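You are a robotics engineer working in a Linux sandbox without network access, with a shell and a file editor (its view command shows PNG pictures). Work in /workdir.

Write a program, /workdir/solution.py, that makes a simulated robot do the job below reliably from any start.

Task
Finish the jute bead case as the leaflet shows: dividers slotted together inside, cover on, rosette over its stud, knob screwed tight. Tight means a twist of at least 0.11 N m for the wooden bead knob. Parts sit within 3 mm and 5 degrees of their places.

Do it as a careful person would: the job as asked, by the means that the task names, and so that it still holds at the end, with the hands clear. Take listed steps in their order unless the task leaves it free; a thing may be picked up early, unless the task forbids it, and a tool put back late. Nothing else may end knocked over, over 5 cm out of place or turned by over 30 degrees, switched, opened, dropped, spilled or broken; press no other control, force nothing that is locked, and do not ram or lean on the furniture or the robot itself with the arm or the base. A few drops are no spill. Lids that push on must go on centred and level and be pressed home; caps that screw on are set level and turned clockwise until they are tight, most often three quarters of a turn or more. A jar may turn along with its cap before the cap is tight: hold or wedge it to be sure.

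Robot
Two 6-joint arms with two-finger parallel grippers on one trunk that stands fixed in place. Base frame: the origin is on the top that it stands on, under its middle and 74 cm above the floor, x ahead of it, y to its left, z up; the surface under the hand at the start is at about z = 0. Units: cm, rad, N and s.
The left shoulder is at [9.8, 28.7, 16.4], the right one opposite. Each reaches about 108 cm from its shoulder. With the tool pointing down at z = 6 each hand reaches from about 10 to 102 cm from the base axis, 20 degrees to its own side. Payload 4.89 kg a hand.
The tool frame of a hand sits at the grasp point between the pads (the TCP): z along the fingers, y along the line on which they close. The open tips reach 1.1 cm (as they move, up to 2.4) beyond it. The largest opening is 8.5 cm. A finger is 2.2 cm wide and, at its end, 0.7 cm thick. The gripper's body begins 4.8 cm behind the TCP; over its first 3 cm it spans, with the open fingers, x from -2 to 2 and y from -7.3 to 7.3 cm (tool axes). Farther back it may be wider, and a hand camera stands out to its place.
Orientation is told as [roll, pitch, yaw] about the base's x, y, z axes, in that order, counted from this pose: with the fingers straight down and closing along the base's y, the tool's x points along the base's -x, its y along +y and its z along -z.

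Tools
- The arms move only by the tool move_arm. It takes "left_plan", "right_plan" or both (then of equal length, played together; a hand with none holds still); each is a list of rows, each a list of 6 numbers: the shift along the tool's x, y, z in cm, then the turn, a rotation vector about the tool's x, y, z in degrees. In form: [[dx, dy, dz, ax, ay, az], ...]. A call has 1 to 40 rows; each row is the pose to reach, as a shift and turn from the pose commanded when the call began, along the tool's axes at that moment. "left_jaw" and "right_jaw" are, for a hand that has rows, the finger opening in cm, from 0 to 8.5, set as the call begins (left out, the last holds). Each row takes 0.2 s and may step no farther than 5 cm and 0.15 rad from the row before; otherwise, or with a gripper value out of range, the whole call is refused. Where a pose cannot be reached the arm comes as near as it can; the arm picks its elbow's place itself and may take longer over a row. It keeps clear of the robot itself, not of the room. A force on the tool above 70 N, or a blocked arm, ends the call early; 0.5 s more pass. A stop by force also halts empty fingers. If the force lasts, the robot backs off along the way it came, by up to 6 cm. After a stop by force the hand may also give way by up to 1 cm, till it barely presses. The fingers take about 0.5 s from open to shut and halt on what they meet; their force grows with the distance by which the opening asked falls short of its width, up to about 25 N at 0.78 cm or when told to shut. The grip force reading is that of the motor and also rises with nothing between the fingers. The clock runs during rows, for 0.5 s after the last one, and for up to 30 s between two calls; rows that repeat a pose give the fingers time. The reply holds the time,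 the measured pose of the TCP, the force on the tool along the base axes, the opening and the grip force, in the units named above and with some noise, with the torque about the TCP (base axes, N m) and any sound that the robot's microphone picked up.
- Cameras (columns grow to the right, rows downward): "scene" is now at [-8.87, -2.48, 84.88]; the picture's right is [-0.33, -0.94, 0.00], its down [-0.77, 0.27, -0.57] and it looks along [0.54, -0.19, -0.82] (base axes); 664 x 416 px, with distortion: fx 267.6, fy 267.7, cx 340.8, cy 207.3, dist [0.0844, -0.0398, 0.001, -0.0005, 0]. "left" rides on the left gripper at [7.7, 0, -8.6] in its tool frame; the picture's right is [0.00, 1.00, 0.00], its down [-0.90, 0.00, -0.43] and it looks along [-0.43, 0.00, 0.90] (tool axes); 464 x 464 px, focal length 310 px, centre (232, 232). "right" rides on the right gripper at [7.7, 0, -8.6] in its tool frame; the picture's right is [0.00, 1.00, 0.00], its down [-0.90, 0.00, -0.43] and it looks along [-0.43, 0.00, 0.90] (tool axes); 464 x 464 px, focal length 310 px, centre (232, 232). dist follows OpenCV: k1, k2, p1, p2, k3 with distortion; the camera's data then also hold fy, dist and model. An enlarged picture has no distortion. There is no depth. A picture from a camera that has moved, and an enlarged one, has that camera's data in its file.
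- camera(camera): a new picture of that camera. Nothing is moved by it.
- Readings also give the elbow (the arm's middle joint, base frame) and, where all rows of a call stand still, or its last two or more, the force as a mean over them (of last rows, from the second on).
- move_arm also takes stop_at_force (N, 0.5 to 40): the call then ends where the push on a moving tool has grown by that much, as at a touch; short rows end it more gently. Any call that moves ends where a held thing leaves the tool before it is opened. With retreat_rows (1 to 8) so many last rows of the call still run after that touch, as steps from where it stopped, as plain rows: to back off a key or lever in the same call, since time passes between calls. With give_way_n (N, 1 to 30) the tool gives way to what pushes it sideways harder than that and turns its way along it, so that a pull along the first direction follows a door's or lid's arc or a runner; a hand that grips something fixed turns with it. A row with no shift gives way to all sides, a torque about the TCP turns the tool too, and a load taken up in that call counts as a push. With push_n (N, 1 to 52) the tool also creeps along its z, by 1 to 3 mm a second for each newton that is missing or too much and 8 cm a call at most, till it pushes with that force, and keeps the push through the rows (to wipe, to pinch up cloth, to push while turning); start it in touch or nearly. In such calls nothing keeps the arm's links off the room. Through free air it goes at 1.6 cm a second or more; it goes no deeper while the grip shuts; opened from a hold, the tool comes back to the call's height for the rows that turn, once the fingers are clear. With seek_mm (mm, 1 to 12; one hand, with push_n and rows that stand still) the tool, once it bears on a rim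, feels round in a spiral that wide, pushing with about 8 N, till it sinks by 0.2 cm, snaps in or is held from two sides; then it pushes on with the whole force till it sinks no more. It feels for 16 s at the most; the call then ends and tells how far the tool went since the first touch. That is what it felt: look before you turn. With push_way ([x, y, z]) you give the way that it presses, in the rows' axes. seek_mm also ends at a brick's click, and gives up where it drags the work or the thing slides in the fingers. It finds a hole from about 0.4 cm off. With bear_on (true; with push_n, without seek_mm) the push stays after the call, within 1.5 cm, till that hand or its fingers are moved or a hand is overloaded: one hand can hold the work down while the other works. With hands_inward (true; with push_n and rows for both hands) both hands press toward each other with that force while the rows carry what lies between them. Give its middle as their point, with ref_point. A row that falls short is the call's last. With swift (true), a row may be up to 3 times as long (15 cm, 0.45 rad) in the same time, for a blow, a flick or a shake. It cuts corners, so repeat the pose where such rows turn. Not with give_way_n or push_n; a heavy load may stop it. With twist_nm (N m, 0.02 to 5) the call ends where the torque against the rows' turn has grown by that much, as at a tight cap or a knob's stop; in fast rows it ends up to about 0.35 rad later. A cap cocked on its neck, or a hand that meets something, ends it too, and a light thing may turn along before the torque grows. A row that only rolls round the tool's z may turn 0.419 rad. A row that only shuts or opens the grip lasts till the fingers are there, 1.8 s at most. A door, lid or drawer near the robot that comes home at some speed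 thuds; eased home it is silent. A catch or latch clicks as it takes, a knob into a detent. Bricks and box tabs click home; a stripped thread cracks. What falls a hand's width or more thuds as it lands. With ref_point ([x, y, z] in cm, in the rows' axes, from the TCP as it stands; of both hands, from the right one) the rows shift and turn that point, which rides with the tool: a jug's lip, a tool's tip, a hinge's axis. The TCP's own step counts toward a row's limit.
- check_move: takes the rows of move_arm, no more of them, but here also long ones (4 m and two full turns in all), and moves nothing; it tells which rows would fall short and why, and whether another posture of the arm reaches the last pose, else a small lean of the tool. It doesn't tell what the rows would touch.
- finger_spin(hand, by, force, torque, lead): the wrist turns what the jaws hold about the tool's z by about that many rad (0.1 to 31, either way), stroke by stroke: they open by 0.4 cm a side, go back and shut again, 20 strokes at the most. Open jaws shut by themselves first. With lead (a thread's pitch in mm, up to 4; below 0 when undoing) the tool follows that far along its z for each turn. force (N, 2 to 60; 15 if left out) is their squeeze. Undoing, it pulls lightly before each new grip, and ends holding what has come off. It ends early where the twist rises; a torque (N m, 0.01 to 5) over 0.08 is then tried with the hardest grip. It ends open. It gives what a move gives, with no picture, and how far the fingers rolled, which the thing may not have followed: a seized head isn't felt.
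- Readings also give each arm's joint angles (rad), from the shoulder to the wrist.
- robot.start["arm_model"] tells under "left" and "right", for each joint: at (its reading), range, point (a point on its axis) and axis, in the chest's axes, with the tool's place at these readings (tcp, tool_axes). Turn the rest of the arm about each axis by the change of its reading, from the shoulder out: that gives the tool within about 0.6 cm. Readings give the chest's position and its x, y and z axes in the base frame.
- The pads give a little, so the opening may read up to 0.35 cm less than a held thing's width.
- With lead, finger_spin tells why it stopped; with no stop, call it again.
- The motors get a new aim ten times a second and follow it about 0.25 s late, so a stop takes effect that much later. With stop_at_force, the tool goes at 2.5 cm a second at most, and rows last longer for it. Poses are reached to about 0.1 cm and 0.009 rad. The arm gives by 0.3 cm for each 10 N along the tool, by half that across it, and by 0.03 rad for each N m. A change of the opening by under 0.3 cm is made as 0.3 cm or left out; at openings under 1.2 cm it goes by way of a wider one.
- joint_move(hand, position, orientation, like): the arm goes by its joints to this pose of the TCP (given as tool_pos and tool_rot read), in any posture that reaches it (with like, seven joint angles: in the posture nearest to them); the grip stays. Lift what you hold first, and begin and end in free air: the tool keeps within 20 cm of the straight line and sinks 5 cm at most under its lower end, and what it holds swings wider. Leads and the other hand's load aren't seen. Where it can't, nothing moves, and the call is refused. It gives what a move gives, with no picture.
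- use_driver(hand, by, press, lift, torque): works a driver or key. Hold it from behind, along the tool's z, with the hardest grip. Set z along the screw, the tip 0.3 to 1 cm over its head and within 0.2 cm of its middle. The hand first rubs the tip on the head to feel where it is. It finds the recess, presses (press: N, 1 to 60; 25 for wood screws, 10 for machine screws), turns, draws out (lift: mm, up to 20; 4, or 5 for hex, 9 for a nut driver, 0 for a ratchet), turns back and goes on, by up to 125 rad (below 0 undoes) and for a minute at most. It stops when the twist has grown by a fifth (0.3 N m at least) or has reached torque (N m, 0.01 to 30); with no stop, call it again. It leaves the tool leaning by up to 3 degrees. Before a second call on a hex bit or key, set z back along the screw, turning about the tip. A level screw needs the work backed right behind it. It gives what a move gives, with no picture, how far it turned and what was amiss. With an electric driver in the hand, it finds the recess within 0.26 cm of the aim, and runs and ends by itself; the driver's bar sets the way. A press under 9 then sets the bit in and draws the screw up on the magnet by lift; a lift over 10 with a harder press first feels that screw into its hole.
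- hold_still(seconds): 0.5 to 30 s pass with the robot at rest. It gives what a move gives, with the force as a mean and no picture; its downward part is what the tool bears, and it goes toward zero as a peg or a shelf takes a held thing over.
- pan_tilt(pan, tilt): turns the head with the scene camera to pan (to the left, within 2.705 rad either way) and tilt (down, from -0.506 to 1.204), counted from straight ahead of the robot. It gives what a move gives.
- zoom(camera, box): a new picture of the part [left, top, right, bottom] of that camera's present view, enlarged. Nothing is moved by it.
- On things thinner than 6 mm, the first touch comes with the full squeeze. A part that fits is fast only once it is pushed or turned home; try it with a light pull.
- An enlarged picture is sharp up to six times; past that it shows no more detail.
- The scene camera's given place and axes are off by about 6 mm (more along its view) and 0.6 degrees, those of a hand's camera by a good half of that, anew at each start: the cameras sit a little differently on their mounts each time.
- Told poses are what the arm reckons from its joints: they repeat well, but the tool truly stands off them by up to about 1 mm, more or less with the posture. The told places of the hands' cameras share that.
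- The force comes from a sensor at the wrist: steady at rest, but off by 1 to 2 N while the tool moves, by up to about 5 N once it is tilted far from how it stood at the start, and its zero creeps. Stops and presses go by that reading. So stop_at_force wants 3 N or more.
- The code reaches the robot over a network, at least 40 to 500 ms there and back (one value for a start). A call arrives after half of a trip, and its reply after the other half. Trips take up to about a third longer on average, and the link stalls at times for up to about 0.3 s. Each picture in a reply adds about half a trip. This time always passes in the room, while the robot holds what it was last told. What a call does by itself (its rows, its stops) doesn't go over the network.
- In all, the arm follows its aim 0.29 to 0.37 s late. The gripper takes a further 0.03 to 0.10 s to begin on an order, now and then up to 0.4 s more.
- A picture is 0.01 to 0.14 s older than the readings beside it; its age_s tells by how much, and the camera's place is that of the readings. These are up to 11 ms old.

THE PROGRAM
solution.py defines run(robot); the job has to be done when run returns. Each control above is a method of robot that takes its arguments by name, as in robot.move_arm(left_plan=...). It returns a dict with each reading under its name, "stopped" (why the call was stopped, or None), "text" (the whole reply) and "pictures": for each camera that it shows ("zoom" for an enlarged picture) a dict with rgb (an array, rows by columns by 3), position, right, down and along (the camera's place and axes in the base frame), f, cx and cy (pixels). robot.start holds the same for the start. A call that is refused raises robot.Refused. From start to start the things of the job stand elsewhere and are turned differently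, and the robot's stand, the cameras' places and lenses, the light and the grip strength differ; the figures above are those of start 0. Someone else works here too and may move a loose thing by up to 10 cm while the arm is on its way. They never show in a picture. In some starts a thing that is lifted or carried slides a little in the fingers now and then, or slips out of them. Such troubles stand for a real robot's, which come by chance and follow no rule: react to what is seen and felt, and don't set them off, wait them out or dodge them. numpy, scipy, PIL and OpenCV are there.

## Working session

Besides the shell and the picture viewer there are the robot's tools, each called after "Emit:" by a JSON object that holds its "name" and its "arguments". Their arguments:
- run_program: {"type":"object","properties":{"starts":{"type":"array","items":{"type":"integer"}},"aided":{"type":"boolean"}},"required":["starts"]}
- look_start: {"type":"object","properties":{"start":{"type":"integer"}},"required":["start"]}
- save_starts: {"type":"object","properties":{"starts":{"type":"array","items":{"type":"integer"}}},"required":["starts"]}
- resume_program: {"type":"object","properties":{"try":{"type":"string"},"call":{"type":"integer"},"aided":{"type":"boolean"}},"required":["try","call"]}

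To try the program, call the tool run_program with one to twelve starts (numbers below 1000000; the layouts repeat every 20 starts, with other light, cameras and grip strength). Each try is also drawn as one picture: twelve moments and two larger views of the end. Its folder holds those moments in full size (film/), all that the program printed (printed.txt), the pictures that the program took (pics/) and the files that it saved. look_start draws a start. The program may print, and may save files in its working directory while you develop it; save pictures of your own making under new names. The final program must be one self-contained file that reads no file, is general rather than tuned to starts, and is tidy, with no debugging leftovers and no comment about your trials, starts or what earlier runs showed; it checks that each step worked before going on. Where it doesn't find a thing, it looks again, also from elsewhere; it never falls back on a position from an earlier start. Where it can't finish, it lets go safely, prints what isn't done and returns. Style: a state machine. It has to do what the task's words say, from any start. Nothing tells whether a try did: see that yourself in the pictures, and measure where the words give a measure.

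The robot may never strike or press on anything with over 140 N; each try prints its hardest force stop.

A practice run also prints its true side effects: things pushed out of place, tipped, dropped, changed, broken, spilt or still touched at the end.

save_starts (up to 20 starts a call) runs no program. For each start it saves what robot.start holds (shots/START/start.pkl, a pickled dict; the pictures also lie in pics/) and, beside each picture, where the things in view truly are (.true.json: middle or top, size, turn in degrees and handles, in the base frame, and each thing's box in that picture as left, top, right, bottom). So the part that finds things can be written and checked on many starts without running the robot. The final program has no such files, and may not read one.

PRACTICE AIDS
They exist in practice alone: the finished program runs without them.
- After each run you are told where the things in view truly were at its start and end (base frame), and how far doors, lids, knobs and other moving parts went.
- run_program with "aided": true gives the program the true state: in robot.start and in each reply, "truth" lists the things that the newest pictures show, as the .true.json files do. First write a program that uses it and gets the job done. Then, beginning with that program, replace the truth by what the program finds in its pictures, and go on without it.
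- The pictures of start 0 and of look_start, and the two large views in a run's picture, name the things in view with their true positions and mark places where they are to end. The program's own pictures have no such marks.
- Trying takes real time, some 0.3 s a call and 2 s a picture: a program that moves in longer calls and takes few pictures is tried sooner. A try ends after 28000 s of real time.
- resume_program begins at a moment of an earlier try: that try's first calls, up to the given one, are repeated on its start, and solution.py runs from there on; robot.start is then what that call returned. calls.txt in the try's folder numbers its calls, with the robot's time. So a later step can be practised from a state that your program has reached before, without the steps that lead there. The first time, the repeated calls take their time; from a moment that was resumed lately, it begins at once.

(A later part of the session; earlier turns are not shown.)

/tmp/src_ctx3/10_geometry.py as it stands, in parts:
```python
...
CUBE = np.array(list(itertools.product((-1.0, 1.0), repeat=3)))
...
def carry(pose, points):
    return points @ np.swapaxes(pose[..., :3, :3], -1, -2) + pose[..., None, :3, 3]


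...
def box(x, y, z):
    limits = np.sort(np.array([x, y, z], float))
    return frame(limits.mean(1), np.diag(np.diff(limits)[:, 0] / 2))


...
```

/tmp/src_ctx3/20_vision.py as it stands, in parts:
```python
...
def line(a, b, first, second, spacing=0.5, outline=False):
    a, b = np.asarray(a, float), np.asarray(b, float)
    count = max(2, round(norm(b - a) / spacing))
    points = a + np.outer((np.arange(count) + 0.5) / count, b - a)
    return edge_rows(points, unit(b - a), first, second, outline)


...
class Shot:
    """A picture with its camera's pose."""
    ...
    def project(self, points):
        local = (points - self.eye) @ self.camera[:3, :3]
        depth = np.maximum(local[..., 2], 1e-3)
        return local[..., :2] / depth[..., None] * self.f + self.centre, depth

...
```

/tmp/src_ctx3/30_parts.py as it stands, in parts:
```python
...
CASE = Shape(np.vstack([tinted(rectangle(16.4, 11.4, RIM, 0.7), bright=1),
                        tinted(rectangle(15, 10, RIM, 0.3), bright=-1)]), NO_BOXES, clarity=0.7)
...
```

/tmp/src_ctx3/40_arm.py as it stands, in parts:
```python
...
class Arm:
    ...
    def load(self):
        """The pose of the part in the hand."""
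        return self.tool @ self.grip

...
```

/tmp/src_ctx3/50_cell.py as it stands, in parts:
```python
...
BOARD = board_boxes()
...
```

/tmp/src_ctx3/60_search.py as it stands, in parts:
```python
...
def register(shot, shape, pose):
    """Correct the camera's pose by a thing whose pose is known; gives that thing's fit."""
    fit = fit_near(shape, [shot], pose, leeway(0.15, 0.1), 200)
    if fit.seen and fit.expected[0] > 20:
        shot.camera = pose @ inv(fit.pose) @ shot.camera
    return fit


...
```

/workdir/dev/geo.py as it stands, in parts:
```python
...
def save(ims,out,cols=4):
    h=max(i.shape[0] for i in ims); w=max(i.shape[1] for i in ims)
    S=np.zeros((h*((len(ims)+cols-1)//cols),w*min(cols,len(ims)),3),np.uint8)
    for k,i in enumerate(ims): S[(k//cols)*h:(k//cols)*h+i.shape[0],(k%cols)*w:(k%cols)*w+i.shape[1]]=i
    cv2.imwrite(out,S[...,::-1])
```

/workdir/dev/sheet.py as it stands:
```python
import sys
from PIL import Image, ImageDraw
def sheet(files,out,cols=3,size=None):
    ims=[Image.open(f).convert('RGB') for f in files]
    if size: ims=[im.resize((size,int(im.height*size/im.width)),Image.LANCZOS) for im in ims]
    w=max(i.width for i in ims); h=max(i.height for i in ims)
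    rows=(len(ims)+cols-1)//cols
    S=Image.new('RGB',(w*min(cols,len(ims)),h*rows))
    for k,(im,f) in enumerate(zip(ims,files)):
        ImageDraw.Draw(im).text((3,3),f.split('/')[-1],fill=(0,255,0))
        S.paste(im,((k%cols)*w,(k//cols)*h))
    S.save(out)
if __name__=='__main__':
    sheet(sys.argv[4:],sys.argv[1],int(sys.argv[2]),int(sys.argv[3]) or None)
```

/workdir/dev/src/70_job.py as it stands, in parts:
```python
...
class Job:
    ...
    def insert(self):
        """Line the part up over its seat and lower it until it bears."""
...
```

```bash
cd /workdir; cat dev/src/30_parts.py
```

```text
# ------------------------------------------------------------------- the kit and its board
# The board's frame lies on the table under the middle of the case, with x toward the racks.

BOARD_TOP, FLOOR, RIM = 0.9, 1.4, 6.1
BOSS_TOP, STUD_TOP = 1.8, 3.9  # over the plane in which the cover rests on the rim
RACKS = (13.5, 19.0, 24.5, 30.0, 35.5)
NO_BOXES = np.zeros((0, 4, 4))


def fingertip(opening):
    """How far the fingertips reach beyond the TCP at this opening."""
    return 1.1 + 0.95 * (np.sqrt(5.715 ** 2 - (np.asarray(opening) / 2 - 0.5) ** 2) - 4.31)


def gripper_boxes(opening):
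    """The hand in its tool frame. The last box is the camera."""
    half, tip = opening / 2, fingertip(opening)
    finger = [box((-1.1, 1.1), (half, half + 0.75), (tip - 3.8, tip)),
              box((-0.8, 0.8), (half + 0.75, half + 1.4), (tip - 3.8, tip - 0.6)),
              box((-1.5, 1.5), (half, half + 1.9), (tip - 4.4, tip - 3.7)),
              box((-1.9, 1.9), (half, half + 3.2), (tip - 6.0, tip - 4.3))]
    upper, lower = min(half + 4.4, 7.4), 6.2 + 0.28 * half
    return np.concatenate([finger, turn(Z, 180) @ finger, [
        box((-2, 2), (-upper, upper), (tip - 7.5, tip - 6.0)),
        box((-2, 2), (-lower, lower), (-10.6, tip - 7.5)),
        box((-4, 4), (-4, 4), (-29, -10.6)),
        box((-5.4, -2), (-2, 2), (-12.5, -8.8)),
        box((4, 9.5), (-1.6, 1.6), (-12.5, -8.1))]])


def board_boxes():
    """The board with its racks, peg and jig, and the case with its guides."""
    low, high = BOARD_TOP, 2.7
    boxes = [box((-39, 39), (-11, 11), (0, low)), box((-34.8, -34.2), (3.7, 4.3), (low, high)),
             box((-8.2, 8.2), (-5.7, 5.7), (low, FLOOR))]
    for s in (1, -1):
        boxes += [box((7.5 * s, 8.2 * s), (-5.7, 5.7), (low, RIM)),
                  box((-8.2, 8.2), (5 * s, 5.7 * s), (low, RIM)),
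                  box((8.3 * s, 9.3 * s), (-6.8, 6.8), (low, high)),
                  box((-9.3, 9.3), (5.8 * s, 6.8 * s), (low, high))]
        boxes += [box((7 * s, 7.5 * s), (y - 0.2, y + 0.2), (FLOOR, 5))
                  for y in (-2.1, -1.3, 1.3, 2.1)]
        boxes += [box((x + 0.18 * s, x + 0.88 * s), (-half, half), (low, 2.0))
                  for x, half in zip(RACKS, (5, 5, 3.5, 3.5, 3.5))]
    return np.array(boxes)


def divider_shape(length, slots, slotted_side, colour):
    """A divider along x with z up. slotted_side is 1 for slots from above, -1 from below."""
    half, edge = length / 2, 1.9 * slotted_side
    stops = [-half + 0.3, *(x + d for x in slots for d in (-0.45, 0.45)), half - 0.3]
    rows, skin = [], []
    for face in (Y, -Y):
        for z in (-0.3, 1.2):
            ends = (np.array([x, 0, z]) + 0.15 * face for x in (0.4 - half, half - 0.4))
            skin.append(line(*ends, face, face, 1.0))

        def add(a, b, side, spacing=0.6):
            ends = (np.array([x, 0, z]) + 0.15 * face for x, z in (a, b))
            rows.append(line(*ends, face, side, spacing))

        add((-half + 0.2, -edge), (half - 0.2, -edge), -slotted_side * Z)
        for a, b in zip(stops[::2], stops[1::2]):
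            add((a, edge), (b, edge), slotted_side * Z)
        for end in (1, -1):
            add((end * half, -1.7), (end * half, 1.7), end * X, 0.4)
        for x, d in itertools.product(slots, (-0.16, 0.16)):
            add((x + d, 0.05 * edge), (x + d, 0.8 * edge), face, 0.4)
    skin = np.vstack(skin)
    return Shape(np.vstack(rows), box((-half, half), (-0.15, 0.15), (-1.9, 1.9))[None],
                 clarity=0.7, sides=((shift(z=1.9), length), (shift(z=-1.9), length)),
                 colour=colour, skin=skin[np.abs(skin[:, :1] - slots).min(1) > 0.35], mottling=0.15)


def stud_edges(length, spacing):
    profile = [(0.3, STUD_TOP - length), (0.3, STUD_TOP - 0.15), (0.2, STUD_TOP), (0, STUD_TOP)]
    return np.vstack([lathe(profile, spacing, 20), ring(0.2, STUD_TOP, count=20)])


TAN, PURPLE, PINK, RUST = (28, 85, 0.06), (-55, 22, 0.15), (-5, 19, 0.35), (14, 33, 0.33)
DOWN = (0, -1)
CASE = Shape(np.vstack([tinted(rectangle(16.4, 11.4, RIM, 0.7), bright=1),
                        tinted(rectangle(15, 10, RIM, 0.3), bright=-1)]), NO_BOXES, clarity=0.7)
STUD = Shape(stud_edges(1.1, 0.1), NO_BOXES, contrasts=(0.5, 1, 1))
COVER = Shape(
    np.vstack([tinted(piping(16.12, 11.12, 0.52, 0.18), bright=1, red=-0.5, yellow=-0.7),
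               rectangle(16.34, 11.34, 0.07, 0.7, DOWN, (0.8, 0.6), True),
               ring(1.97, BOSS_TOP, count=24), stud_edges(2.0, 0.3)[::2]]),
    np.array([box((-8.2, 8.2), (-5.7, 5.7), (0, 0.65)), box((-7.4, 7.4), (-4.9, 4.9), (-0.7, 0)),
              box((-2, 2), (-2, 2), (0.65, BOSS_TOP)),
              box((-0.3, 0.3), (-0.3, 0.3), (BOSS_TOP, STUD_TOP))]),
    contrasts=(0.7, 1, 1), roughness=0.07, clarity=0.54,
    sides=((shift(0, 5.6, 0.5), 16.4), (shift(8.1, 0, 0.5) @ turn(Z, 90), 11.4)))
ROSETTE = Shape(
    np.vstack([tinted(lathe([(0, -0.45), (2.3, -0.45), (2.39, -0.33), (2.39, 0), (2.28, 0.13),
                             (0, 0.13)], 0.2, 48), red=0.6, yellow=-0.8),
               tinted(ring(0.82, 0.28), red=-1, yellow=1),
               tinted(ring(0.39, 0.36, count=20), red=0.3, yellow=-1),
               ring(0.35, -0.45, DOWN, DOWN, count=20)]),
    turn(Z, [0, 45, 90, 135]) @ box((-2.4, 2.4), (-1, 1), (-0.45, 0.45)),
    contrasts=(0.1, 0.25, 2), roughness=0.05, clarity=0.52, colour=PINK,
    skin=np.vstack([ring(1.3, 0.3, count=8), ring(1.95, 0.2, count=12),
                    ring(2.39, -0.15, (1, 0), count=20),
                    ring(0.62, -0.45, DOWN, count=12), ring(1.9, -0.45, DOWN, count=12)]))
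KNOB = Shape(
    np.vstack([lathe([(0, -1), (0.86, -1), (1.19, -0.56), (1.19, 0.56), (0.86, 1), (0, 1)], 0.15),
               ring(0.33, 1, count=24), ring(0.33, -1, DOWN, DOWN, count=24)]),
    box((-1.2, 1.2), (-1.2, 1.2), (-1, 1))[None], contrasts=(0.5, 1, 1.5), clarity=0.62,
    colour=RUST,
    skin=np.vstack([ring(0.65, 1, count=10), ring(0.65, -1, DOWN, count=10),
                    ring(1.19, 0.3, (1, 0), count=14), ring(1.19, -0.3, (1, 0), count=14)]))
# The leaflet stands on the origin and leans back along x.
LEAN = turn(Y, 27)
SHEET = carry(LEAN, np.array([(0, 21, 29.7), (0, 21, 0), (0, -21, 0), (0, -21, 29.7)]))
LEAFLET = Shape(np.vstack([line(a, b, -X, -X, 1.5) for a, b in zip(SHEET, SHEET[1:])]),
                np.array([LEAN @ box((-0.3, 8), (-21.5, 21.5), (0, 30)),
                          box((6, 20), (-21.5, 21.5), (0, 10))]))


@dataclass(eq=False)
class Grasp:
    way: np.ndarray  # the tool's poses in the part's frame, from its approach until it shuts
    grip: np.ndarray  # the part in the tool's frame, once it is held
    width: float
    opening: float
    closed: float  # the opening asked for to hold the part
    cost: float
    feel: float  # how much deeper the fingers go, unless they touch something

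    @property
    def tool(self):
        return self.way[0]


def pinch(point, approach, closing, width, depth, cost, aside=0.0, room=1.5, feel=0.0):
    """The grasp that has this point on the pads: depth from their ends, aside from their middle."""
    across = np.cross(closing, approach)
    position = np.asarray(point, float) + approach * (depth - fingertip(width)) + across * aside
    tool = frame(position, np.stack([across, closing, approach], 1))
    return Grasp(tool[None], inv(tool), width, width + room, max(width - 1, 0), cost, feel)


def face_grasps(length):
    """Of a divider by its faces, from any edge."""
    half, grasps = length / 2, []
    for closing, side, way in itertools.product((1, -1), repeat=3):
        for x, lean in itertools.product({0, 1.9, 3.4, half - 1.4}, (0, 12, -12, 25, -25, 45, -45)):
            if x or way > 0:
                approach = turn(Y, lean)[:3, 2] * -side
                grasps.append(pinch((x * way, 0, 1.9 * side), approach, Y * closing, 0.3,
                                    1.6 - abs(lean) / 100, x + abs(lean) / 8))
        for lean, z in ((0, 0), (30, 0.8), (55, 1.4)):
            approach = turn(Y, -lean * side * way)[:3, 0] * -way
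            grasps.append(pinch((half * way, 0, z * side), approach, Y * closing, 0.3, 1.8, 6))
    return grasps


def edge_grasps(boxes, pose):
    """Across the width of a divider that lies about flat: square to it, or with level tips."""
    half, grasps = boxes[0, 0, 0], []
    roll = np.degrees(np.arctan2(pose[2, 2], pose[2, 1]))
    square = 180 * round(roll / 180)
    level = np.clip(roll - square, -7, 7)
    stations = np.outer((1, -1), (half - 0.2, half - 0.7, half - 1.4, half - 2.4, 2.0, 0.0))
    for (slant, depth), x, lean, closing in itertools.product(
            ((0, 0.7), (0, 0.08), (level, 0.5), (level, -0.1)), np.unique(stations), (0, 20, -20),
            (1, -1)):
        rolled, at_end = turn(X, square + slant), abs(x) > half - 0.5
        point = x * X - 1.9 * np.sin(np.radians(abs(slant))) * rolled[:3, 1]
        _, up, across = (rolled @ turn(Z, lean))[:3, :3].T
        if not (lean and at_end) and (depth > 0 or abs(level) < 7):
            grasps.append(pinch(point, -up, closing * across, 3.8, depth - abs(lean) / 160,
                                8 - 3 * depth + abs(lean) / 4 + 3 * at_end,
                                0.7 * np.sign(lean) * closing, room=1.0, feel=0.5))
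    return grasps


def scoops(boxes, pose):
    """Of a divider that lies aslant: a finger goes under its high edge and swings it up."""
    half, grasps = boxes[0, 0, 0], []
    upper, high = np.copysign(1, pose[2, 1:3])
    slant = np.arctan2(abs(pose[2, 2]), abs(pose[2, 1]))
    if not 0.15 < slant < 1.45:
        return grasps
    lying = frame((0, -0.15 * upper, -1.9 * high),
                  np.stack([-upper * high * X, high * Z, upper * Y], 1))
    ground = lying @ turn(X, -np.degrees(slant))  # on the low edge, with y level and z up
    lifted = shift(z=0.35)
    for end, closing, rise, room, depth, beyond in itertools.product(
            (X, -X), (1, -1), np.clip(np.degrees(slant) + (35, 45, 55), 0, (70, 80, 90)),
            (2, 3), (2.2, 1.6), (0, 0.5, 0.9, 1.3)):
        _, along, over = turn(X, rise)[:3, :3].T
        grasp = pinch(end * (half - 1.2) + 3.8 * along + 0.15 * over, -along, closing * over, 0.3,
                      depth, 2 + rise / 10 + room - depth + 2 * beyond, room=room)
        tip = (grasp.tool @ shift(0, -closing * grasp.opening / 2, fingertip(grasp.opening)))[:3, 3]
        under = shift(0, np.maximum(3.8 * np.cos(slant) + (0.4, -0.85) - tip[1], 0),
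                      max(0.75 * over[2] + 0.2, 3.8 * np.sin(slant) - 1.4) - tip[2])
        way = ground @ [*frame(end * beyond) @ [*under, lifted], lifted] @ grasp.tool
        if clearance(way[:1, None] @ gripper_boxes(grasp.opening), boxes, 0.3)[0] > 0.2:
            grasps.append(replace(grasp, way=way, grip=grasp.grip @ turn(X, rise) @ inv(lying)))
    return grasps


def round_grasps(width, height, holds, upturned=False):
    """Across a round body at this height; holds lists (lean, depth, aside, cost)."""
    grasps = []
    for yaw, (lean, depth, aside, cost) in itertools.product(range(0, 360, 15), holds):
        for way in (1, -1) if lean else (1,):
            for over in (0, 180) if upturned else (0,):
                axes = (turn(Z, yaw) @ turn(Y, way * lean + over))[:3, :3]
                grasps.append(pinch(Z * height, -axes[:, 2], axes[:, 1], width, depth, cost,
                                    way * aside, room=1.7))
    return grasps


@dataclass(eq=False)
class Kind:
    name: str
    shape: Shape
    grasps: list
    symmetries: np.ndarray
    hover: float  # how high over its seat it is measured in the hand
    entry: float  # how high over its seat it starts to engage
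    caught: float  # how high over its seat it may be let go
    push: float  # N
    slack: tuple = (0.25, 4)  # how far from its place it may be seen, in cm and degrees
    thread: float = 0.0  # how far it is screwed down from its seat to its place

    def grasps_at(self, pose):
        """The grasps with which to pick the part up where it lies so."""
        if self not in DIVIDERS:
            return self.grasps
        return self.grasps + edge_grasps(self.shape.boxes, pose) + scoops(self.shape.boxes, pose)

    def face(self, pose):
        """The normal of the part's broad side, which a camera should not see edge-on."""
        return None if self is BEAD else pose[:3, 1 if self in DIVIDERS else 2]

    def tilt(self, poses):
        """How many degrees the part is from lying the right way up."""
        upward = poses[..., 2, 1 if self in DIVIDERS else 2]
        return np.degrees(np.arccos(np.clip(upward if self in (LID, FLOWER) else abs(upward), -1, 1)))


HALF_TURN, ANY_TURN = turn(Z, [0, 180]), turn(Z, np.arange(0, 360, 15))
LONG = Kind("long divider", divider_shape(14.8, (-3.8, 0, 3.8), 1, TAN), face_grasps(14.8),
            HALF_TURN, hover=5.5, entry=3.6, caught=2.6, push=5)
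SHORT = Kind("short divider", divider_shape(9.8, (-1.7, 1.7), -1, PURPLE), face_grasps(9.8),
             HALF_TURN, hover=5.5, entry=3.8, caught=1.6, push=5)
LID = Kind("cover", COVER,
           round_grasps(4.0, 1.2, [(0, 0.35, 0, 0), (15, 0.25, 0.5, 3), (28, 0.15, 0.7, 6)]),
           HALF_TURN, hover=2.2, entry=0.9, caught=0.9, push=8)
FLOWER = Kind("rosette", ROSETTE,
              round_grasps(4.7, 0, [(0, 0.33, 0, 0), (12, 0.24, 0.5, 3), (24, 0.2, 0.65, 5),
                                    (36, 0.15, 0.7, 8), (50, 0.2, 0.8, 11), (62, 0.25, 0.82, 14)],
                           True),
              ANY_TURN, hover=3.4, entry=2.1, caught=1.0, push=4, slack=(0.5, 12))
BEAD = Kind("knob", KNOB,
            round_grasps(2.4, 0, [(0, 0.65, 0, 0), (15, 0.6, 0, 2), (30, 0.55, 0.2, 3),
                                  (45, 0.5, 0.3, 4), (45, 0.5, -0.3, 4), (60, 0.5, -0.3, 6),
                                  (85, 0.6, 0, 9)], True),
            np.concatenate([ANY_TURN, turn(X, 180) @ ANY_TURN]),
            hover=1.9, entry=0.6, caught=0.3, push=4, slack=(0.25, 15), thread=0.6)
DIVIDERS = (LONG, SHORT)
FROM_ABOVE = pinch((0, 0, 0), -Z, Y, 2.4, 0.6, 0)  # the grasp for turning the knob
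PITCH = 1.0  # mm
TWIST = 0.16  # N m, with a margin over the 0.11 that counts as tight


@dataclass(eq=False)
class Part:
    kind: Kind
    place: np.ndarray  # in the frame of the board, or of the part that it goes on
    on: "Part" = None
    pose: np.ndarray = None  # None while it is held or lost
    near: np.ndarray = None  # where it was last known to be
    done: bool = False


def nearest_place(part, pose, place):
    """The place, turned as far toward the pose as the part's symmetry allows."""
    places = place @ part.kind.symmetries
    place = places[norm(difference(pose, places)[:, 3:], axis=1).argmin()]
    if part.on:
        return frame(place[:3, 3], rotation(swing(pose[:3, 2], place[:3, 2])) @ pose[:3, :3])
    return place


def kit():
    """The parts in the leaflet's order."""
    middle = FLOOR + 1.9
    parts = [Part(LONG, shift(0, y, middle)) for y in (-1.7, 1.7)]
    parts += [Part(SHORT, shift(x, 0, middle) @ turn(Z, 90)) for x in (-3.8, 0, 3.8)]
    cover = Part(LID, shift(z=RIM))
    return parts + [cover, Part(FLOWER, shift(z=BOSS_TOP + 0.45), cover),
                    Part(BEAD, shift(z=BOSS_TOP + 1.92), cover)]
```

```bash
cd /workdir; ls runs/044_start67/pics | grep png | awk -F_ '$1>=84 && $1<=92 || $1>=995 && $1<=1003' | tr '\n' ' '; python3 dev/sheet.py pics/a.png 3 464 $(ls runs/044_start67/pics/*.png | awk -F/ '{split($4,a,"_"); if((a[1]+0>=84 && a[1]+0<=92)||(a[1]+0>=993 && a[1]+0<=1003)) print}' | head -6)
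```

```text
088_zoom.png 089_zoom.png 1001_zoom.png 995_zoom.png 998_zoom.png 
```

View /workdir/pics/a.png

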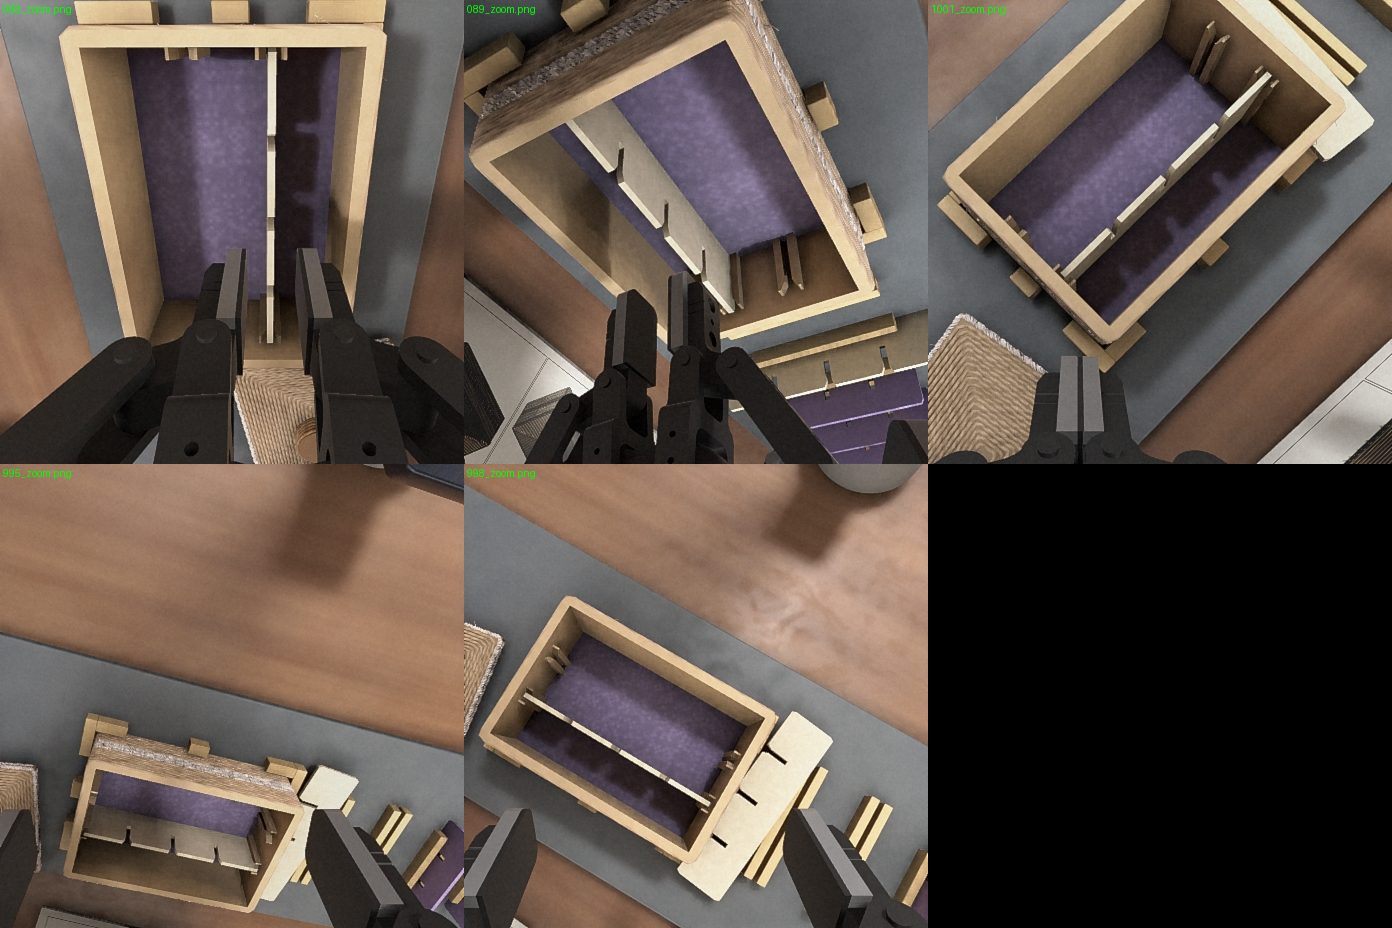

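```bash
cd /workdir; cat dev/src/20_vision.py
```

```text
# --------------------------------------------------------------------------------- vision

@dataclass(eq=False)
class Shape:
    """What can be seen of a thing, and the room that it takes.

    A row of edges holds a point, the edge's direction, the normals of the two faces that
    meet there, 1 where the edge shows only as part of the outline, and how the colour inside
    that outline differs from the one outside, if that is known.
    """
    edges: np.ndarray
    boxes: np.ndarray
    contrasts: tuple = (1, 1, 1)  # how much changes in brightness, brownness and pinkness count
    roughness: float = 0.04  # how closely a found edge has to lie to one of these
    clarity: float = 0.6  # the share of the edges that a good picture shows
    sides: tuple = ()  # the long straight edges, as (a frame with x along it, its length)
    colour: tuple = ()  # its least and greatest hue in degrees, and its least saturation
    skin: np.ndarray = None  # points that have this colour, in rows like those of the edges
    mottling: float = 0.4  # the share of the skin that may show in another colour

    def thinned(self, count):
        return replace(self, edges=self.edges[::max(1, len(self.edges) // count)])

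    def landmarks(self, pose):
        """A few points spread evenly over the shape."""
        points = self.edges[:, :3]
        picked = [points[norm(points, axis=1).argmax()]]
        while len(picked) < 12:
            picked.append(points[norm(points[:, None] - picked, axis=-1).min(1).argmax()])
        return carry(pose, np.array(picked))

    @property
    def radius(self):
        return norm(self.edges[:, :3], axis=1).max()

    def showing(self, eyes):
        """Which edges face each of these eyes, given in the shape's own frame."""
        points, first, second = self.edges[:, :3], self.edges[:, 6:9], self.edges[:, 9:12]
        a = eyes @ first.T > np.sum(points * first, 1)
        b = eyes @ second.T > np.sum(points * second, 1)
        return np.where(self.edges[:, 12] > 0, a ^ b, a | b)


def edge_rows(points, direction, first, second, outline=False):
    columns = np.broadcast_arrays(points, direction, first, second)
    return np.hstack([*columns, np.tile([outline, 0, 0, 0], (len(points), 1))])


def tinted(rows, bright=0, red=0, yellow=0):
    return np.hstack([rows[:, :13], np.tile([bright, red, yellow], (len(rows), 1))])


def line(a, b, first, second, spacing=0.5, outline=False):
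    a, b = np.asarray(a, float), np.asarray(b, float)
    count = max(2, round(norm(b - a) / spacing))
    points = a + np.outer((np.arange(count) + 0.5) / count, b - a)
    return edge_rows(points, unit(b - a), first, second, outline)


def rectangle(length, width, z, corner, first=(0, 1), second=(0, 1), outline=False):
    """Four sides without their corners; the faces' normals are given as (outward, upward)."""
    rows = []
    for out, far, across in zip((X, -X, Y, -Y), (length, length, width, width),
                                (width, width, length, length)):
        middle, span = out * far / 2 + Z * z, np.cross(Z, out) * (across / 2 - corner)
        rows.append(line(middle - span, middle + span, out * first[0] + Z * first[1],
                         out * second[0] + Z * second[1], 0.7, outline))
    return np.vstack(rows)


def piping(length, width, z, radius):
    """The outlines of a round cord that runs along a rectangle."""
    before, out, after = (turn(Z, np.arange(-45, 226, 30) + d)[:, :2, 0] for d in (-15, 0, 15))
    return np.vstack([rectangle(length + 2 * x, width + 2 * x, z + up, 0.6, a, b, True)
                      for (x, up), a, b in zip(radius * out, before, after)])


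def ring(radius, z, first=(0, 1), second=(0, 1), outline=False, count=32):
    """A circle round the z axis, with the faces' normals given as for a rectangle."""
    out = turn(Z, np.arange(count) * 360 / count)[:, :3, 0]
    return edge_rows(out * radius + Z * z, np.cross(Z, out), out * first[0] + Z * first[1],
                     out * second[0] + Z * second[1], outline)


def lathe(profile, spacing=0.2, count=32):
    """The outline of a turned body, whose profile runs from the bottom to the top."""
    profile = np.array(profile, float)
    normals = unit(np.diff(profile, axis=0)[:, ::-1] * (1, -1))
    rows = [ring(*corner, before, after, True, count)
            for corner, before, after in zip(profile[1:], normals, normals[1:]) if corner[0]]
    for low, high, normal in zip(profile, profile[1:], normals):
        if abs(normal[1]) < 0.95:
            for angle in np.arange(count) * 360 / count:
                before, out, after = turn(Z, angle + np.arange(-1, 2) * 180 / count)[:, :3, 0]
                rows.append(line(out * low[0] + Z * low[1], out * high[0] + Z * high[1],
                                 before * normal[0] + Z * normal[1],
                                 after * normal[0] + Z * normal[1], spacing, True))
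    return np.vstack(rows)


# From a shot's brightness, redness and yellowness to brightness, brownness and pinkness.
CONTRAST_AXES = np.array([(1, 0, 0), (0, 0.8, 0.6), (0, 0.6, -0.8)])


class EdgeMap:
    """A picture's edges, with the nearest one for every pixel and direction."""
    BINS = 12

    def __init__(self, colours, contrasts):
        mix = np.float32(np.diag(contrasts) @ CONTRAST_AXES)
        image = cv2.GaussianBlur(colours @ mix.T, (0, 0), 1.0)
        gx, gy = cv2.Sobel(image, -1, 1, 0) / 8, cv2.Sobel(image, -1, 0, 1) / 8
        xx, xy, yy = (gx * gx).sum(2), (gx * gy).sum(2), (gy * gy).sum(2)
        angle = np.arctan2(2 * xy, xx - yy) / 2
        strength = np.sqrt((xx + yy + np.hypot(xx - yy, 2 * xy)) / 2)
        floor = np.clip(2.5 * np.percentile(strength, 25), 0.006, 0.03)
        dx, dy = (np.int16(np.minimum(strength / floor, 100) * 100 * f(angle))
                  for f in (np.cos, np.sin))
        v, u = np.nonzero(cv2.Canny(dx, dy, 100, 220, L2gradient=True))
        self.angle = angle[v, u]
        across = np.stack([np.cos(self.angle), np.sin(self.angle)], 1)
        pixels = np.stack([u, v], 1)
        a, b, c = (sample(strength, pixels + k * across) for k in (-1, 0, 1))
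        peak = np.clip((a - c) / np.minimum(2 * (a - 2 * b + c), -1e-9), -0.7, 0.7)
        self.points = np.vstack([pixels + across * peak[:, None], [1e4, 1e4]])
        self.weight = np.append(b / (b + 1.5 * floor), 0)
        slopes = inv(mix) @ np.stack([gx[v, u], gy[v, u]], -1)
        self.slopes = np.concatenate([slopes, np.zeros((1, 3, 2))])
        self.nearest = np.empty((self.BINS,) + angle.shape, np.int32)
        self.clutter = np.empty((self.BINS,) + angle.shape, np.float32)
        self.pixels, self.bins = (v, u), []
        for k in range(self.BINS):
            chosen = np.flatnonzero(np.abs(np.cos(self.angle - k * np.pi / self.BINS)) > 0.955)
            empty = np.ones(angle.shape, np.uint8)
            empty[v[chosen], u[chosen]] = 0
            _, labels = cv2.distanceTransformWithLabels(empty, cv2.DIST_L2, 5,
                                                        labelType=cv2.DIST_LABEL_PIXEL)
            self.nearest[k] = np.append(-1, chosen)[labels]
            self.clutter[k] = cv2.blur(np.float32(1 - empty), (21, 21))
            self.bins.append(chosen)

    def segments(self, shortest=20):
        """The ends of the straight runs of edges."""
        found = [np.zeros((0, 2, 2))]
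        for k, chosen in enumerate(self.bins):
            where = tuple(index[chosen] for index in self.pixels)
            mask = np.zeros(self.nearest.shape[1:], np.uint8)
            mask[where] = 1
            labels = cv2.connectedComponents(cv2.dilate(mask, np.ones((2, 2), np.uint8)))[1][where]
            for label in np.flatnonzero(np.bincount(labels) >= shortest):
                points = self.points[chosen[labels == label]]
                middle = points.mean(0)
                along, across = np.linalg.eigh(np.cov(points.T))[1].T[::-1]
                reach = (points - middle) @ along
                bearing = np.arctan2(across[1], across[0]) - k * np.pi / self.BINS
                if np.std((points - middle) @ across) < 2 and abs(np.cos(bearing)) > 0.985:
                    found.append([middle + np.outer([reach.min(), reach.max()], along)])
        return np.concatenate(found)


def sample(image, pixels):
    """The image's values at these fractional pixels."""
    return map_coordinates(image, pixels.T[::-1], order=1, mode="nearest")


class Shot:
    """A picture with its camera's pose."""

    def __init__(self, picture, mount=np.eye(4), cast=0.0, screens=np.zeros((0, 4, 4))):
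        axes = np.stack([picture[name] for name in ("right", "down", "along")], 1)
        self.told = frame(picture["position"], Rotation.from_matrix(axes).as_matrix())
        self.camera = self.told @ mount
        self.f, self.centre = picture["f"], np.array([picture["cx"], picture["cy"]]) - 0.5
        self.rgb = np.asarray(picture["rgb"])
        self.size = np.array(self.rgb.shape[1::-1])
        red, green, blue = np.log(self.rgb.astype(np.float32) + 24).transpose(2, 0, 1)
        self.colours = np.dstack([(red + green + blue) / 3, 2 * (red - green),
                                  (red + green) / 2 - blue]) - np.float32(cast)
        self.screens, self.maps = screens, {}
        self.squeeze = np.eye(4)  # how a hand deforms the part that is looked for
        self.depth = np.full(self.size[::-1] // 2 + 1, np.inf)

    @property
    def eye(self):
        return self.camera[:3, 3]

    def edge_map(self, shape):
        if shape.contrasts not in self.maps:
            self.maps[shape.contrasts] = EdgeMap(self.colours, shape.contrasts)
        return self.maps[shape.contrasts]

    def unlike(self, colour):
        """Which pixels are plainly not of this colour, with allowance for glare."""
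        if colour not in self.maps:
            _, red, yellow = cv2.GaussianBlur(self.colours, (0, 0), 1.5).transpose(2, 0, 1)
            hue, saturation = np.degrees(np.arctan2(yellow, red)), np.hypot(red, yellow)
            (low, high, least), peak = colour, self.rgb.max(2)
            off = np.maximum(low - hue, hue - high)
            self.maps[colour] = np.where(peak > 235, (off > 25) & (saturation > 0.1),
                                         ((off > 0) | (saturation < least)) & (peak > 30))
        return self.maps[colour]

    def stains(self, shape, poses):
        """For each pose: how many points of the skin show in a wrong colour, and how many show."""
        poses = self.squeeze @ poses
        points = carry(poses, shape.skin[:, :3])
        normals = shape.skin[:, 6:9] @ np.swapaxes(poses[:, :3, :3], 1, 2)
        showing = (np.sum(unit(self.eye - points) * normals, -1) > 0.3) & self.sees(points)
        u, v = np.rint(self.project(points)[0] * showing[..., None]).astype(int).T
        return (self.unlike(shape.colour)[v, u].T & showing).sum(1), showing.sum(1)

    def project(self, points):
        local = (points - self.eye) @ self.camera[:3, :3]
        depth = np.maximum(local[..., 2], 1e-3)
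        return local[..., :2] / depth[..., None] * self.f + self.centre, depth

    def rays(self, pixels):
        flat = (pixels - self.centre) / self.f
        return np.concatenate([flat, np.ones_like(flat[..., :1])], -1) @ self.camera[:3, :3].T

    def expect(self, boxes):
        """Note how far each line of sight runs before it meets a known thing or an arm."""
        height, width = self.depth.shape
        rays = self.rays(2.0 * np.dstack(np.meshgrid(np.arange(width), np.arange(height))))
        depth = np.full((height, width), 500, np.float32)
        for solid in np.concatenate([boxes, self.screens]):
            pixels, ahead = self.project(carry(solid, CUBE))
            if ahead.max() < 0.5:
                continue
            if ahead.min() < 0.5:
                pixels = np.array([(0, 0), self.size])
            low = np.clip(pixels.min(0) / 2, 0, (width, height)).astype(int)
            high = np.clip(pixels.max(0) / 2 + 2, 0, (width, height)).astype(int)
            part = np.s_[low[1]:high[1], low[0]:high[0]]
            depth[part] = np.minimum(depth[part], ray_depth(self.eye, rays[part], solid))
        self.depth = cv2.erode(depth, np.ones((3, 3), np.uint8))
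        return self

    def sees(self, points):
        pixels, depth = self.project(points)
        inside = ((pixels > 2) & (pixels < self.size - 3)).all(-1)
        u, v = np.moveaxis(np.where(inside[..., None], pixels / 2 + 0.5, 0).astype(int), -1, 0)
        return inside & (depth < self.depth[v, u] + 0.5)

    def match(self, shape, poses, blur):
        """Pair the edges that would show at each pose with the nearest ones in the picture.

        Gives, for each pair: the pose's index, the edge's point, the direction across it,
        the gap that way in cm, how well it is matched, and how well it would be by chance.
        """
        poses = self.squeeze @ poses
        n, s = np.nonzero(shape.showing((inv(poses) @ self.camera[:, 3])[:, :3]))
        axes = poses[n, :3, :3]
        points = np.einsum("kij,kj->ki", axes, shape.edges[s, :3]) + poses[n, :3, 3]
        seen = self.sees(points)
        n, points, axes, rows = n[seen], points[seen], axes[seen], shape.edges[s[seen]]
        direction = unit(np.einsum("kij,kj->ki", axes, rows[:, 3:6]))
        across = np.cross(unit(points - self.eye), direction)
        length = norm(across, axis=1)
        across = unit(across)
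        pixels, depth = self.project(points)
        normal = unit(across @ self.camera[:3, :2])
        edges = self.edge_map(shape)
        k = np.rint(np.arctan2(normal[:, 1], normal[:, 0]) / np.pi * edges.BINS).astype(int)
        where = (k % edges.BINS, *np.rint(pixels.T[::-1]).astype(int))
        nearest = edges.nearest[where]
        offset = edges.points[nearest] - pixels
        gap = np.sum(offset * normal, 1)
        slack = np.maximum(blur * self.f / depth, 0.8)
        miss = gap ** 2 + np.maximum(np.sum(offset ** 2, 1) - gap ** 2 - 1, 0) / 4
        quality = edges.weight[nearest] / (1 + miss / slack ** 2 / 2) ** 2
        if rows[:, 13:].any():
            outward = np.where(rows[:, 12:13] > 0, rows[:, 6:9] + rows[:, 9:12],
                               np.cross(rows[:, 3:6], rows[:, 6:9]))
            outward = np.einsum("kij,kj,ki->k", axes, outward, across)
            change = np.einsum("kc,kcd,kd->k", rows[:, 13:], edges.slopes[nearest], normal)
            quality[outward * change > 0] = 0
        chance = 0.7 * (1 - np.exp(-2 * slack * edges.clutter[where]))
        return (n, carry(inv(self.squeeze), points), across @ self.squeeze[:3, :3],
                gap * depth / self.f, quality * length, chance * length, length)


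@dataclass
class Fit:
    pose: np.ndarray
    score: float
    found: np.ndarray  # edge points, in each shot
    expected: np.ndarray
    stained: float  # the share of the skin that has a wrong colour
    information: np.ndarray
    shape: Shape

    @property
    def support(self):
        """The share of the edges that are found; about 1 where the pose is the true one."""
        return self.found.sum() / max(self.expected.sum(), 15) / self.shape.clarity

    @property
    def seen(self):
        """Enough edges are found, and neither the colour nor half of the shots speak against it."""
        agreeing = self.found + 3 > 0.45 * self.shape.clarity * self.expected
        return (self.support > 0.62 and self.stained < self.shape.mottling
                and np.sum(~agreeing) < np.sum(agreeing & (self.found > 5)))


def evidence(shape, shots, poses, blur):
    """For each shot and pose: the score, the edges found and expected, and the stains."""
    totals = np.zeros((5, len(shots), len(poses)))
    for (i, shot), start in itertools.product(enumerate(shots), range(0, len(poses), 1000)):
        some = np.s_[start:start + 1000]
        n, *_, quality, chance, length = shot.match(shape, poses[some], blur)
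        for total, value in zip(totals, (quality - chance / 2 - 0.15 * length, quality, length)):
            total[i] += np.bincount(n + start, value, len(poses))
        if shape.colour:
            totals[3:, i, some] = shot.stains(shape, poses[some])
    totals[0] -= 0.7 * totals[3]
    return totals


def scores(shape, shots, poses, blur):
    return evidence(shape, shots, poses, blur)[0].sum(0)


def leeway(shifts, degrees, axes=np.eye(3)):
    """How far a pose may lie from a guess, along and about these axes of the base frame."""
    spread = np.concatenate([np.broadcast_to(shifts, 3), np.radians(np.broadcast_to(degrees, 3))])
    return np.kron(np.eye(2), axes) * spread


def nudged(poses, steps):
    """The poses shifted, and turned about their own origins, along the base frame's axes."""
    return frame(poses[..., :3, 3] + steps[..., :3], rotation(steps[..., 3:]) @ poses[..., :3, :3])


def difference(poses, others):
    """The steps that nudge the poses onto the others."""
    return to_step(frame(others[..., :3, 3] - poses[..., :3, 3],
                         others[..., :3, :3] @ np.swapaxes(poses[..., :3, :3], -1, -2)))


def settle(shape, shots, poses, anchors, play, blur):
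    """One Gauss-Newton step for each pose, tied to its anchor by the leeway."""
    stiffness = np.zeros((len(poses), 6, 6))
    pull = np.zeros((len(poses), 6))
    for shot in shots:
        n, points, across, gap, quality, _, _ = shot.match(shape, poses, blur)
        rows = np.hstack([across, np.cross(points - poses[n, :3, 3], across)])
        weighted = rows * (quality / (2 * blur + 0.05) ** 2)[:, None]
        limits = np.searchsorted(n, range(len(poses) + 1))
        for i, (low, high) in enumerate(zip(limits, limits[1:])):
            stiffness[i] += weighted[low:high].T @ rows[low:high]
            pull[i] += weighted[low:high].T @ gap[low:high]
    prior = inv(play @ play.T)
    pull += difference(poses, anchors) @ prior
    return nudged(poses, np.linalg.solve(stiffness + prior, pull[..., None])[..., 0]), stiffness


def best_fits(shape, shots, seeds, play, blur, keep=40, anchor=None):
    """Fit the shape from the most promising seeds; the best fit comes first."""
    if not len(seeds):
        return []
    poses = seeds[np.argsort(-scores(shape, shots, seeds, blur))[:keep]]
    anchors = poses if anchor is None else anchor
    for blur in np.repeat(np.geomspace(blur, shape.roughness, 4), 3):
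        poses, stiffness = settle(shape, shots, poses, anchors, play, blur)
    score, found, expected, stains, skin = evidence(shape, shots, poses, shape.roughness)
    fits = map(Fit, poses, score.sum(0), found.T, expected.T, stains.sum(0) / (skin.sum(0) + 4),
               stiffness, itertools.repeat(shape))
    return sorted(fits, key=lambda fit: -fit.score)


def scatter(poses, play, count):
    """Poses strewn about the given ones, most of them close by."""
    steps = np.random.default_rng(0).normal(size=(count, 6)) * np.linspace(0, 1.2, count)[:, None]
    return nudged(np.reshape(poses, (-1, 1, 4, 4)), steps @ play.T).reshape(-1, 4, 4)


def fit_near(shape, shots, guess, play, tries=600):
    """The best fit within about the leeway of the guess."""
    blur = np.clip(0.2 * norm(play[:3], 2), 0.07, 0.25)
    best = best_fits(shape, shots, scatter(guess, play, tries), play, blur, 24, guess)[0]
    for trust in (0.003, 0.02):
        doubt = np.linalg.cholesky(inv(trust * best.information + inv(play @ play.T)))
        again = best_fits(shape, shots, scatter(best.pose, doubt, tries // 2), play, 0.07, 16, guess)
        best = max(best, again[0], key=lambda fit: fit.score)
    return best
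```

```bash
cd /workdir; cat > dev/jig.py <<'E'
"""jig.py RUN pic... : rectified top views at given heights, in the board frame; or boxes overlay"""
import sys,pickle,json,numpy as np,cv2
sys.path.insert(0,'/workdir/dev'); import lib; lib.load(globals())
def shot_of(run,n):
    st,calls=pickle.load(open(run+'/calls.pkl','rb'))
    snaps=[pickle.loads(s) for s in pickle.load(open(run+'/snap.pkl','rb'))]
    s=[x for x in snaps if x['n']<=n][-1]
    if s['board'] is None or s['state'] in('survey','calibrate'): s=[x for x in snaps if x['state']=='take_stock'][0]
    name,kw,r=calls[n-1]; (c,p),=r['pictures'].items()
    import glob
    fs=sorted((f for f in glob.glob(run+'/pics/*.png') if not f.split('/')[-1].startswith('000')),key=lambda f:int(f.split('/')[-1].split('_')[0]))
    k=sum(len(x[2].get('pictures',{})) for x in calls[:n-1] if not isinstance(x[2],str))
    a=s['arms'][kw['camera']=='right']
    sh=Shot(dict(p,rgb=cv2.imread(fs[k])[...,::-1].copy()),a['mount'],a['cast'])
    return sh,s,calls
def draw(sh,boxes,scale=2,col=(0,255,0)):
    im=cv2.resize(sh.rgb,None,fx=scale,fy=scale,interpolation=cv2.INTER_CUBIC)
    for b in boxes:
        P,d=sh.project(carry(b,CUBE)); P=(P+.5)*scale-.5
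        if d.min()<1: continue
        for i in range(8):
            for j in range(i):
                if np.sum(CUBE[i]!=CUBE[j])==1 and (CUBE[i][2]>0 or CUBE[j][2]>0): cv2.line(im,tuple(map(int,P[i]*16)),tuple(map(int,P[j]*16)),col,1,cv2.LINE_AA,4)
    return im
if __name__=='__main__':
    ims=[]
    for n in sys.argv[2:]:
        sh,s,_=shot_of(sys.argv[1],int(n)); f=register(sh,CASE,s['board']); print(n,f.support,sh.eye)
        ims.append(draw(sh,s['board']@BOARD[(BOARD[:,2,3]<2)&(BOARD[:,2,3]>1.2)]))
    lib.save(ims,'pics/a.png',2)
E
python3 - <<'E'
import pickle
st,calls=pickle.load(open('runs/044_start67/calls.pkl','rb'))
print([ (i+1) for i,c in enumerate(calls) if c[0] in('zoom','camera') and (84<i<95 or 990<i<1005)], sum(isinstance(c[2],str) for c in calls))
E
python3 dev/jig.py runs/044_start67 89 995
```

```text
[88, 92, 95, 993, 994, 997, 1000, 1003] 0Traceback (most recent call last):
  File "/workdir/dev/jig.py", line 28, in <module>
    sh,s,_=shot_of(sys.argv[1],int(n)); f=register(sh,CASE,s['board']); print(n,f.support,sh.eye)
           ~~~~~~~^^^^^^^^^^^^^^^^^^^^
  File "/workdir/dev/jig.py", line 9, in shot_of
    name,kw,r=calls[n-1]; (c,p),=r['pictures'].items()
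                          ^^^^^^
ValueError: not enough values to unpack (expected 1, got 0)
```

View /workdir/pics/a.png

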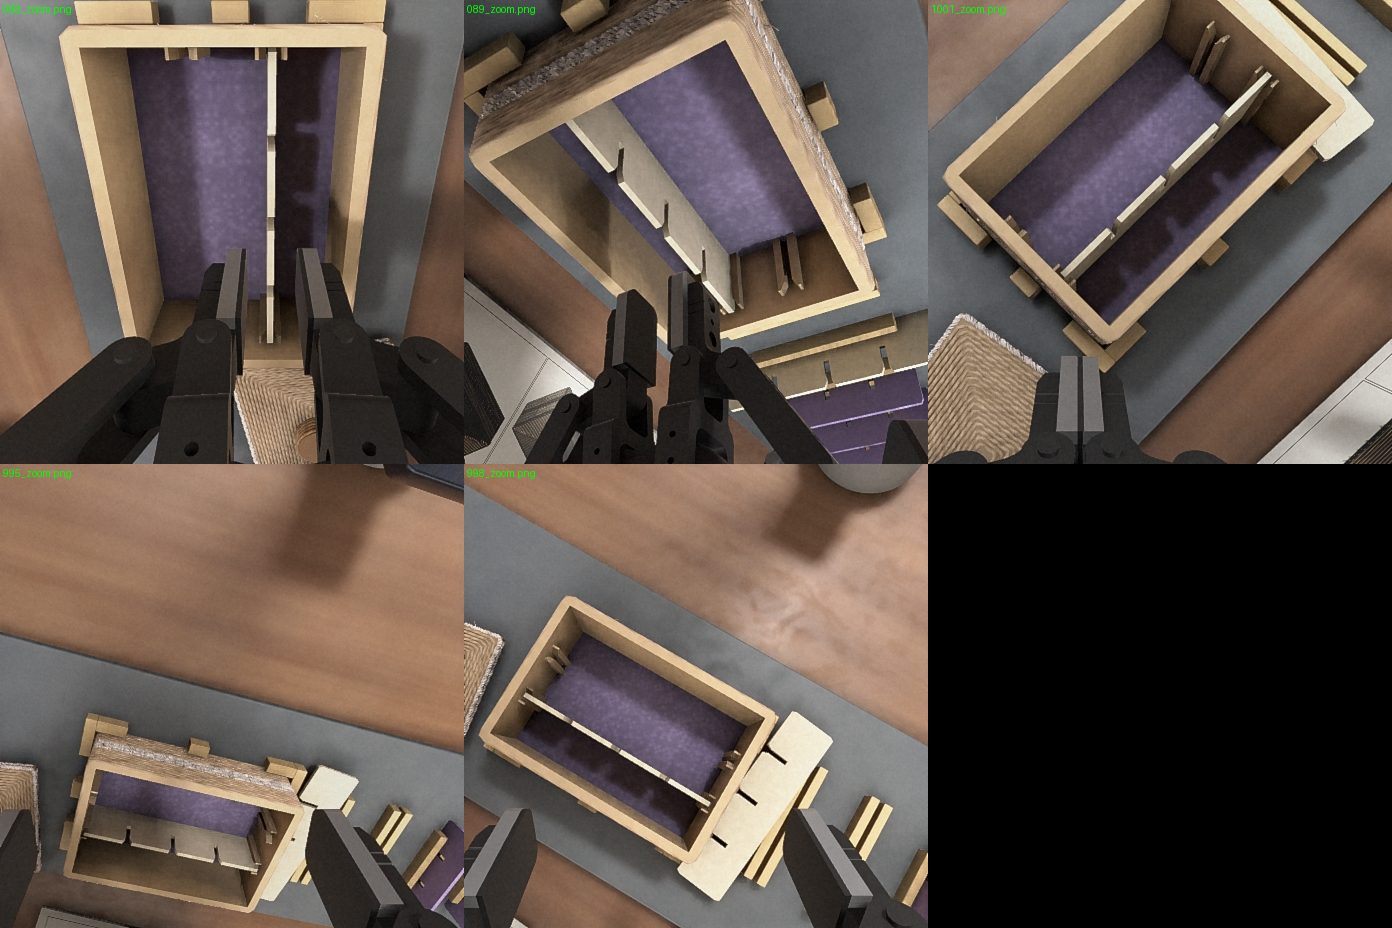

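```bash
cd /workdir; cat > /tmp/j2.py <<'E'
import sys; sys.path.insert(0,'dev')
from jig import *
run='runs/044_start67'
st,calls=pickle.load(open(run+'/calls.pkl','rb'))
ns=[i+1 for i,c in enumerate(calls) if c[0] in('zoom','camera')]
print(ns[:16])
def jig(h=2.1,t=1.0,g=0.1,L=2.0,m=0.6):
    B=[]
    for s in(1,-1):
        B+=[box(((8.2+g)*s,(8.2+g+t)*s),(-m,m),(0.9,h)),box((-m,m),((5.7+g)*s,(5.7+g+t)*s),(0.9,h))]
        for u in(1,-1):
            B+=[box(((8.2+g)*s,(8.2+g+t)*s),((5.7-L)*u,(5.7+g+t)*u),(0.9,h)),box(((8.2-L)*s,(8.2+g+t)*s),((5.7+g)*u,(5.7+g+t)*u),(0.9,h))]
    return np.array(B)
ims=[]
for n in map(int,sys.argv[2:]):
    sh,s,_=shot_of(run,n); f=register(sh,CASE,s['board']); print(n,f.support,sh.eye)
    ims.append(draw(sh,s['board']@eval('jig(%s)'%sys.argv[1])))
lib.save(ims,'pics/a.png',2)
E
python3 /tmp/j2.py "" 994 1000
```

```text
[5, 8, 13, 16, 19, 22, 27, 30, 33, 36, 37, 40, 43, 46, 49, 58]
994 0.9019079430631028 [45.064  3.918 19.66 ]
1000 0.7823957517468327 [15.468 13.298 15.622]
```

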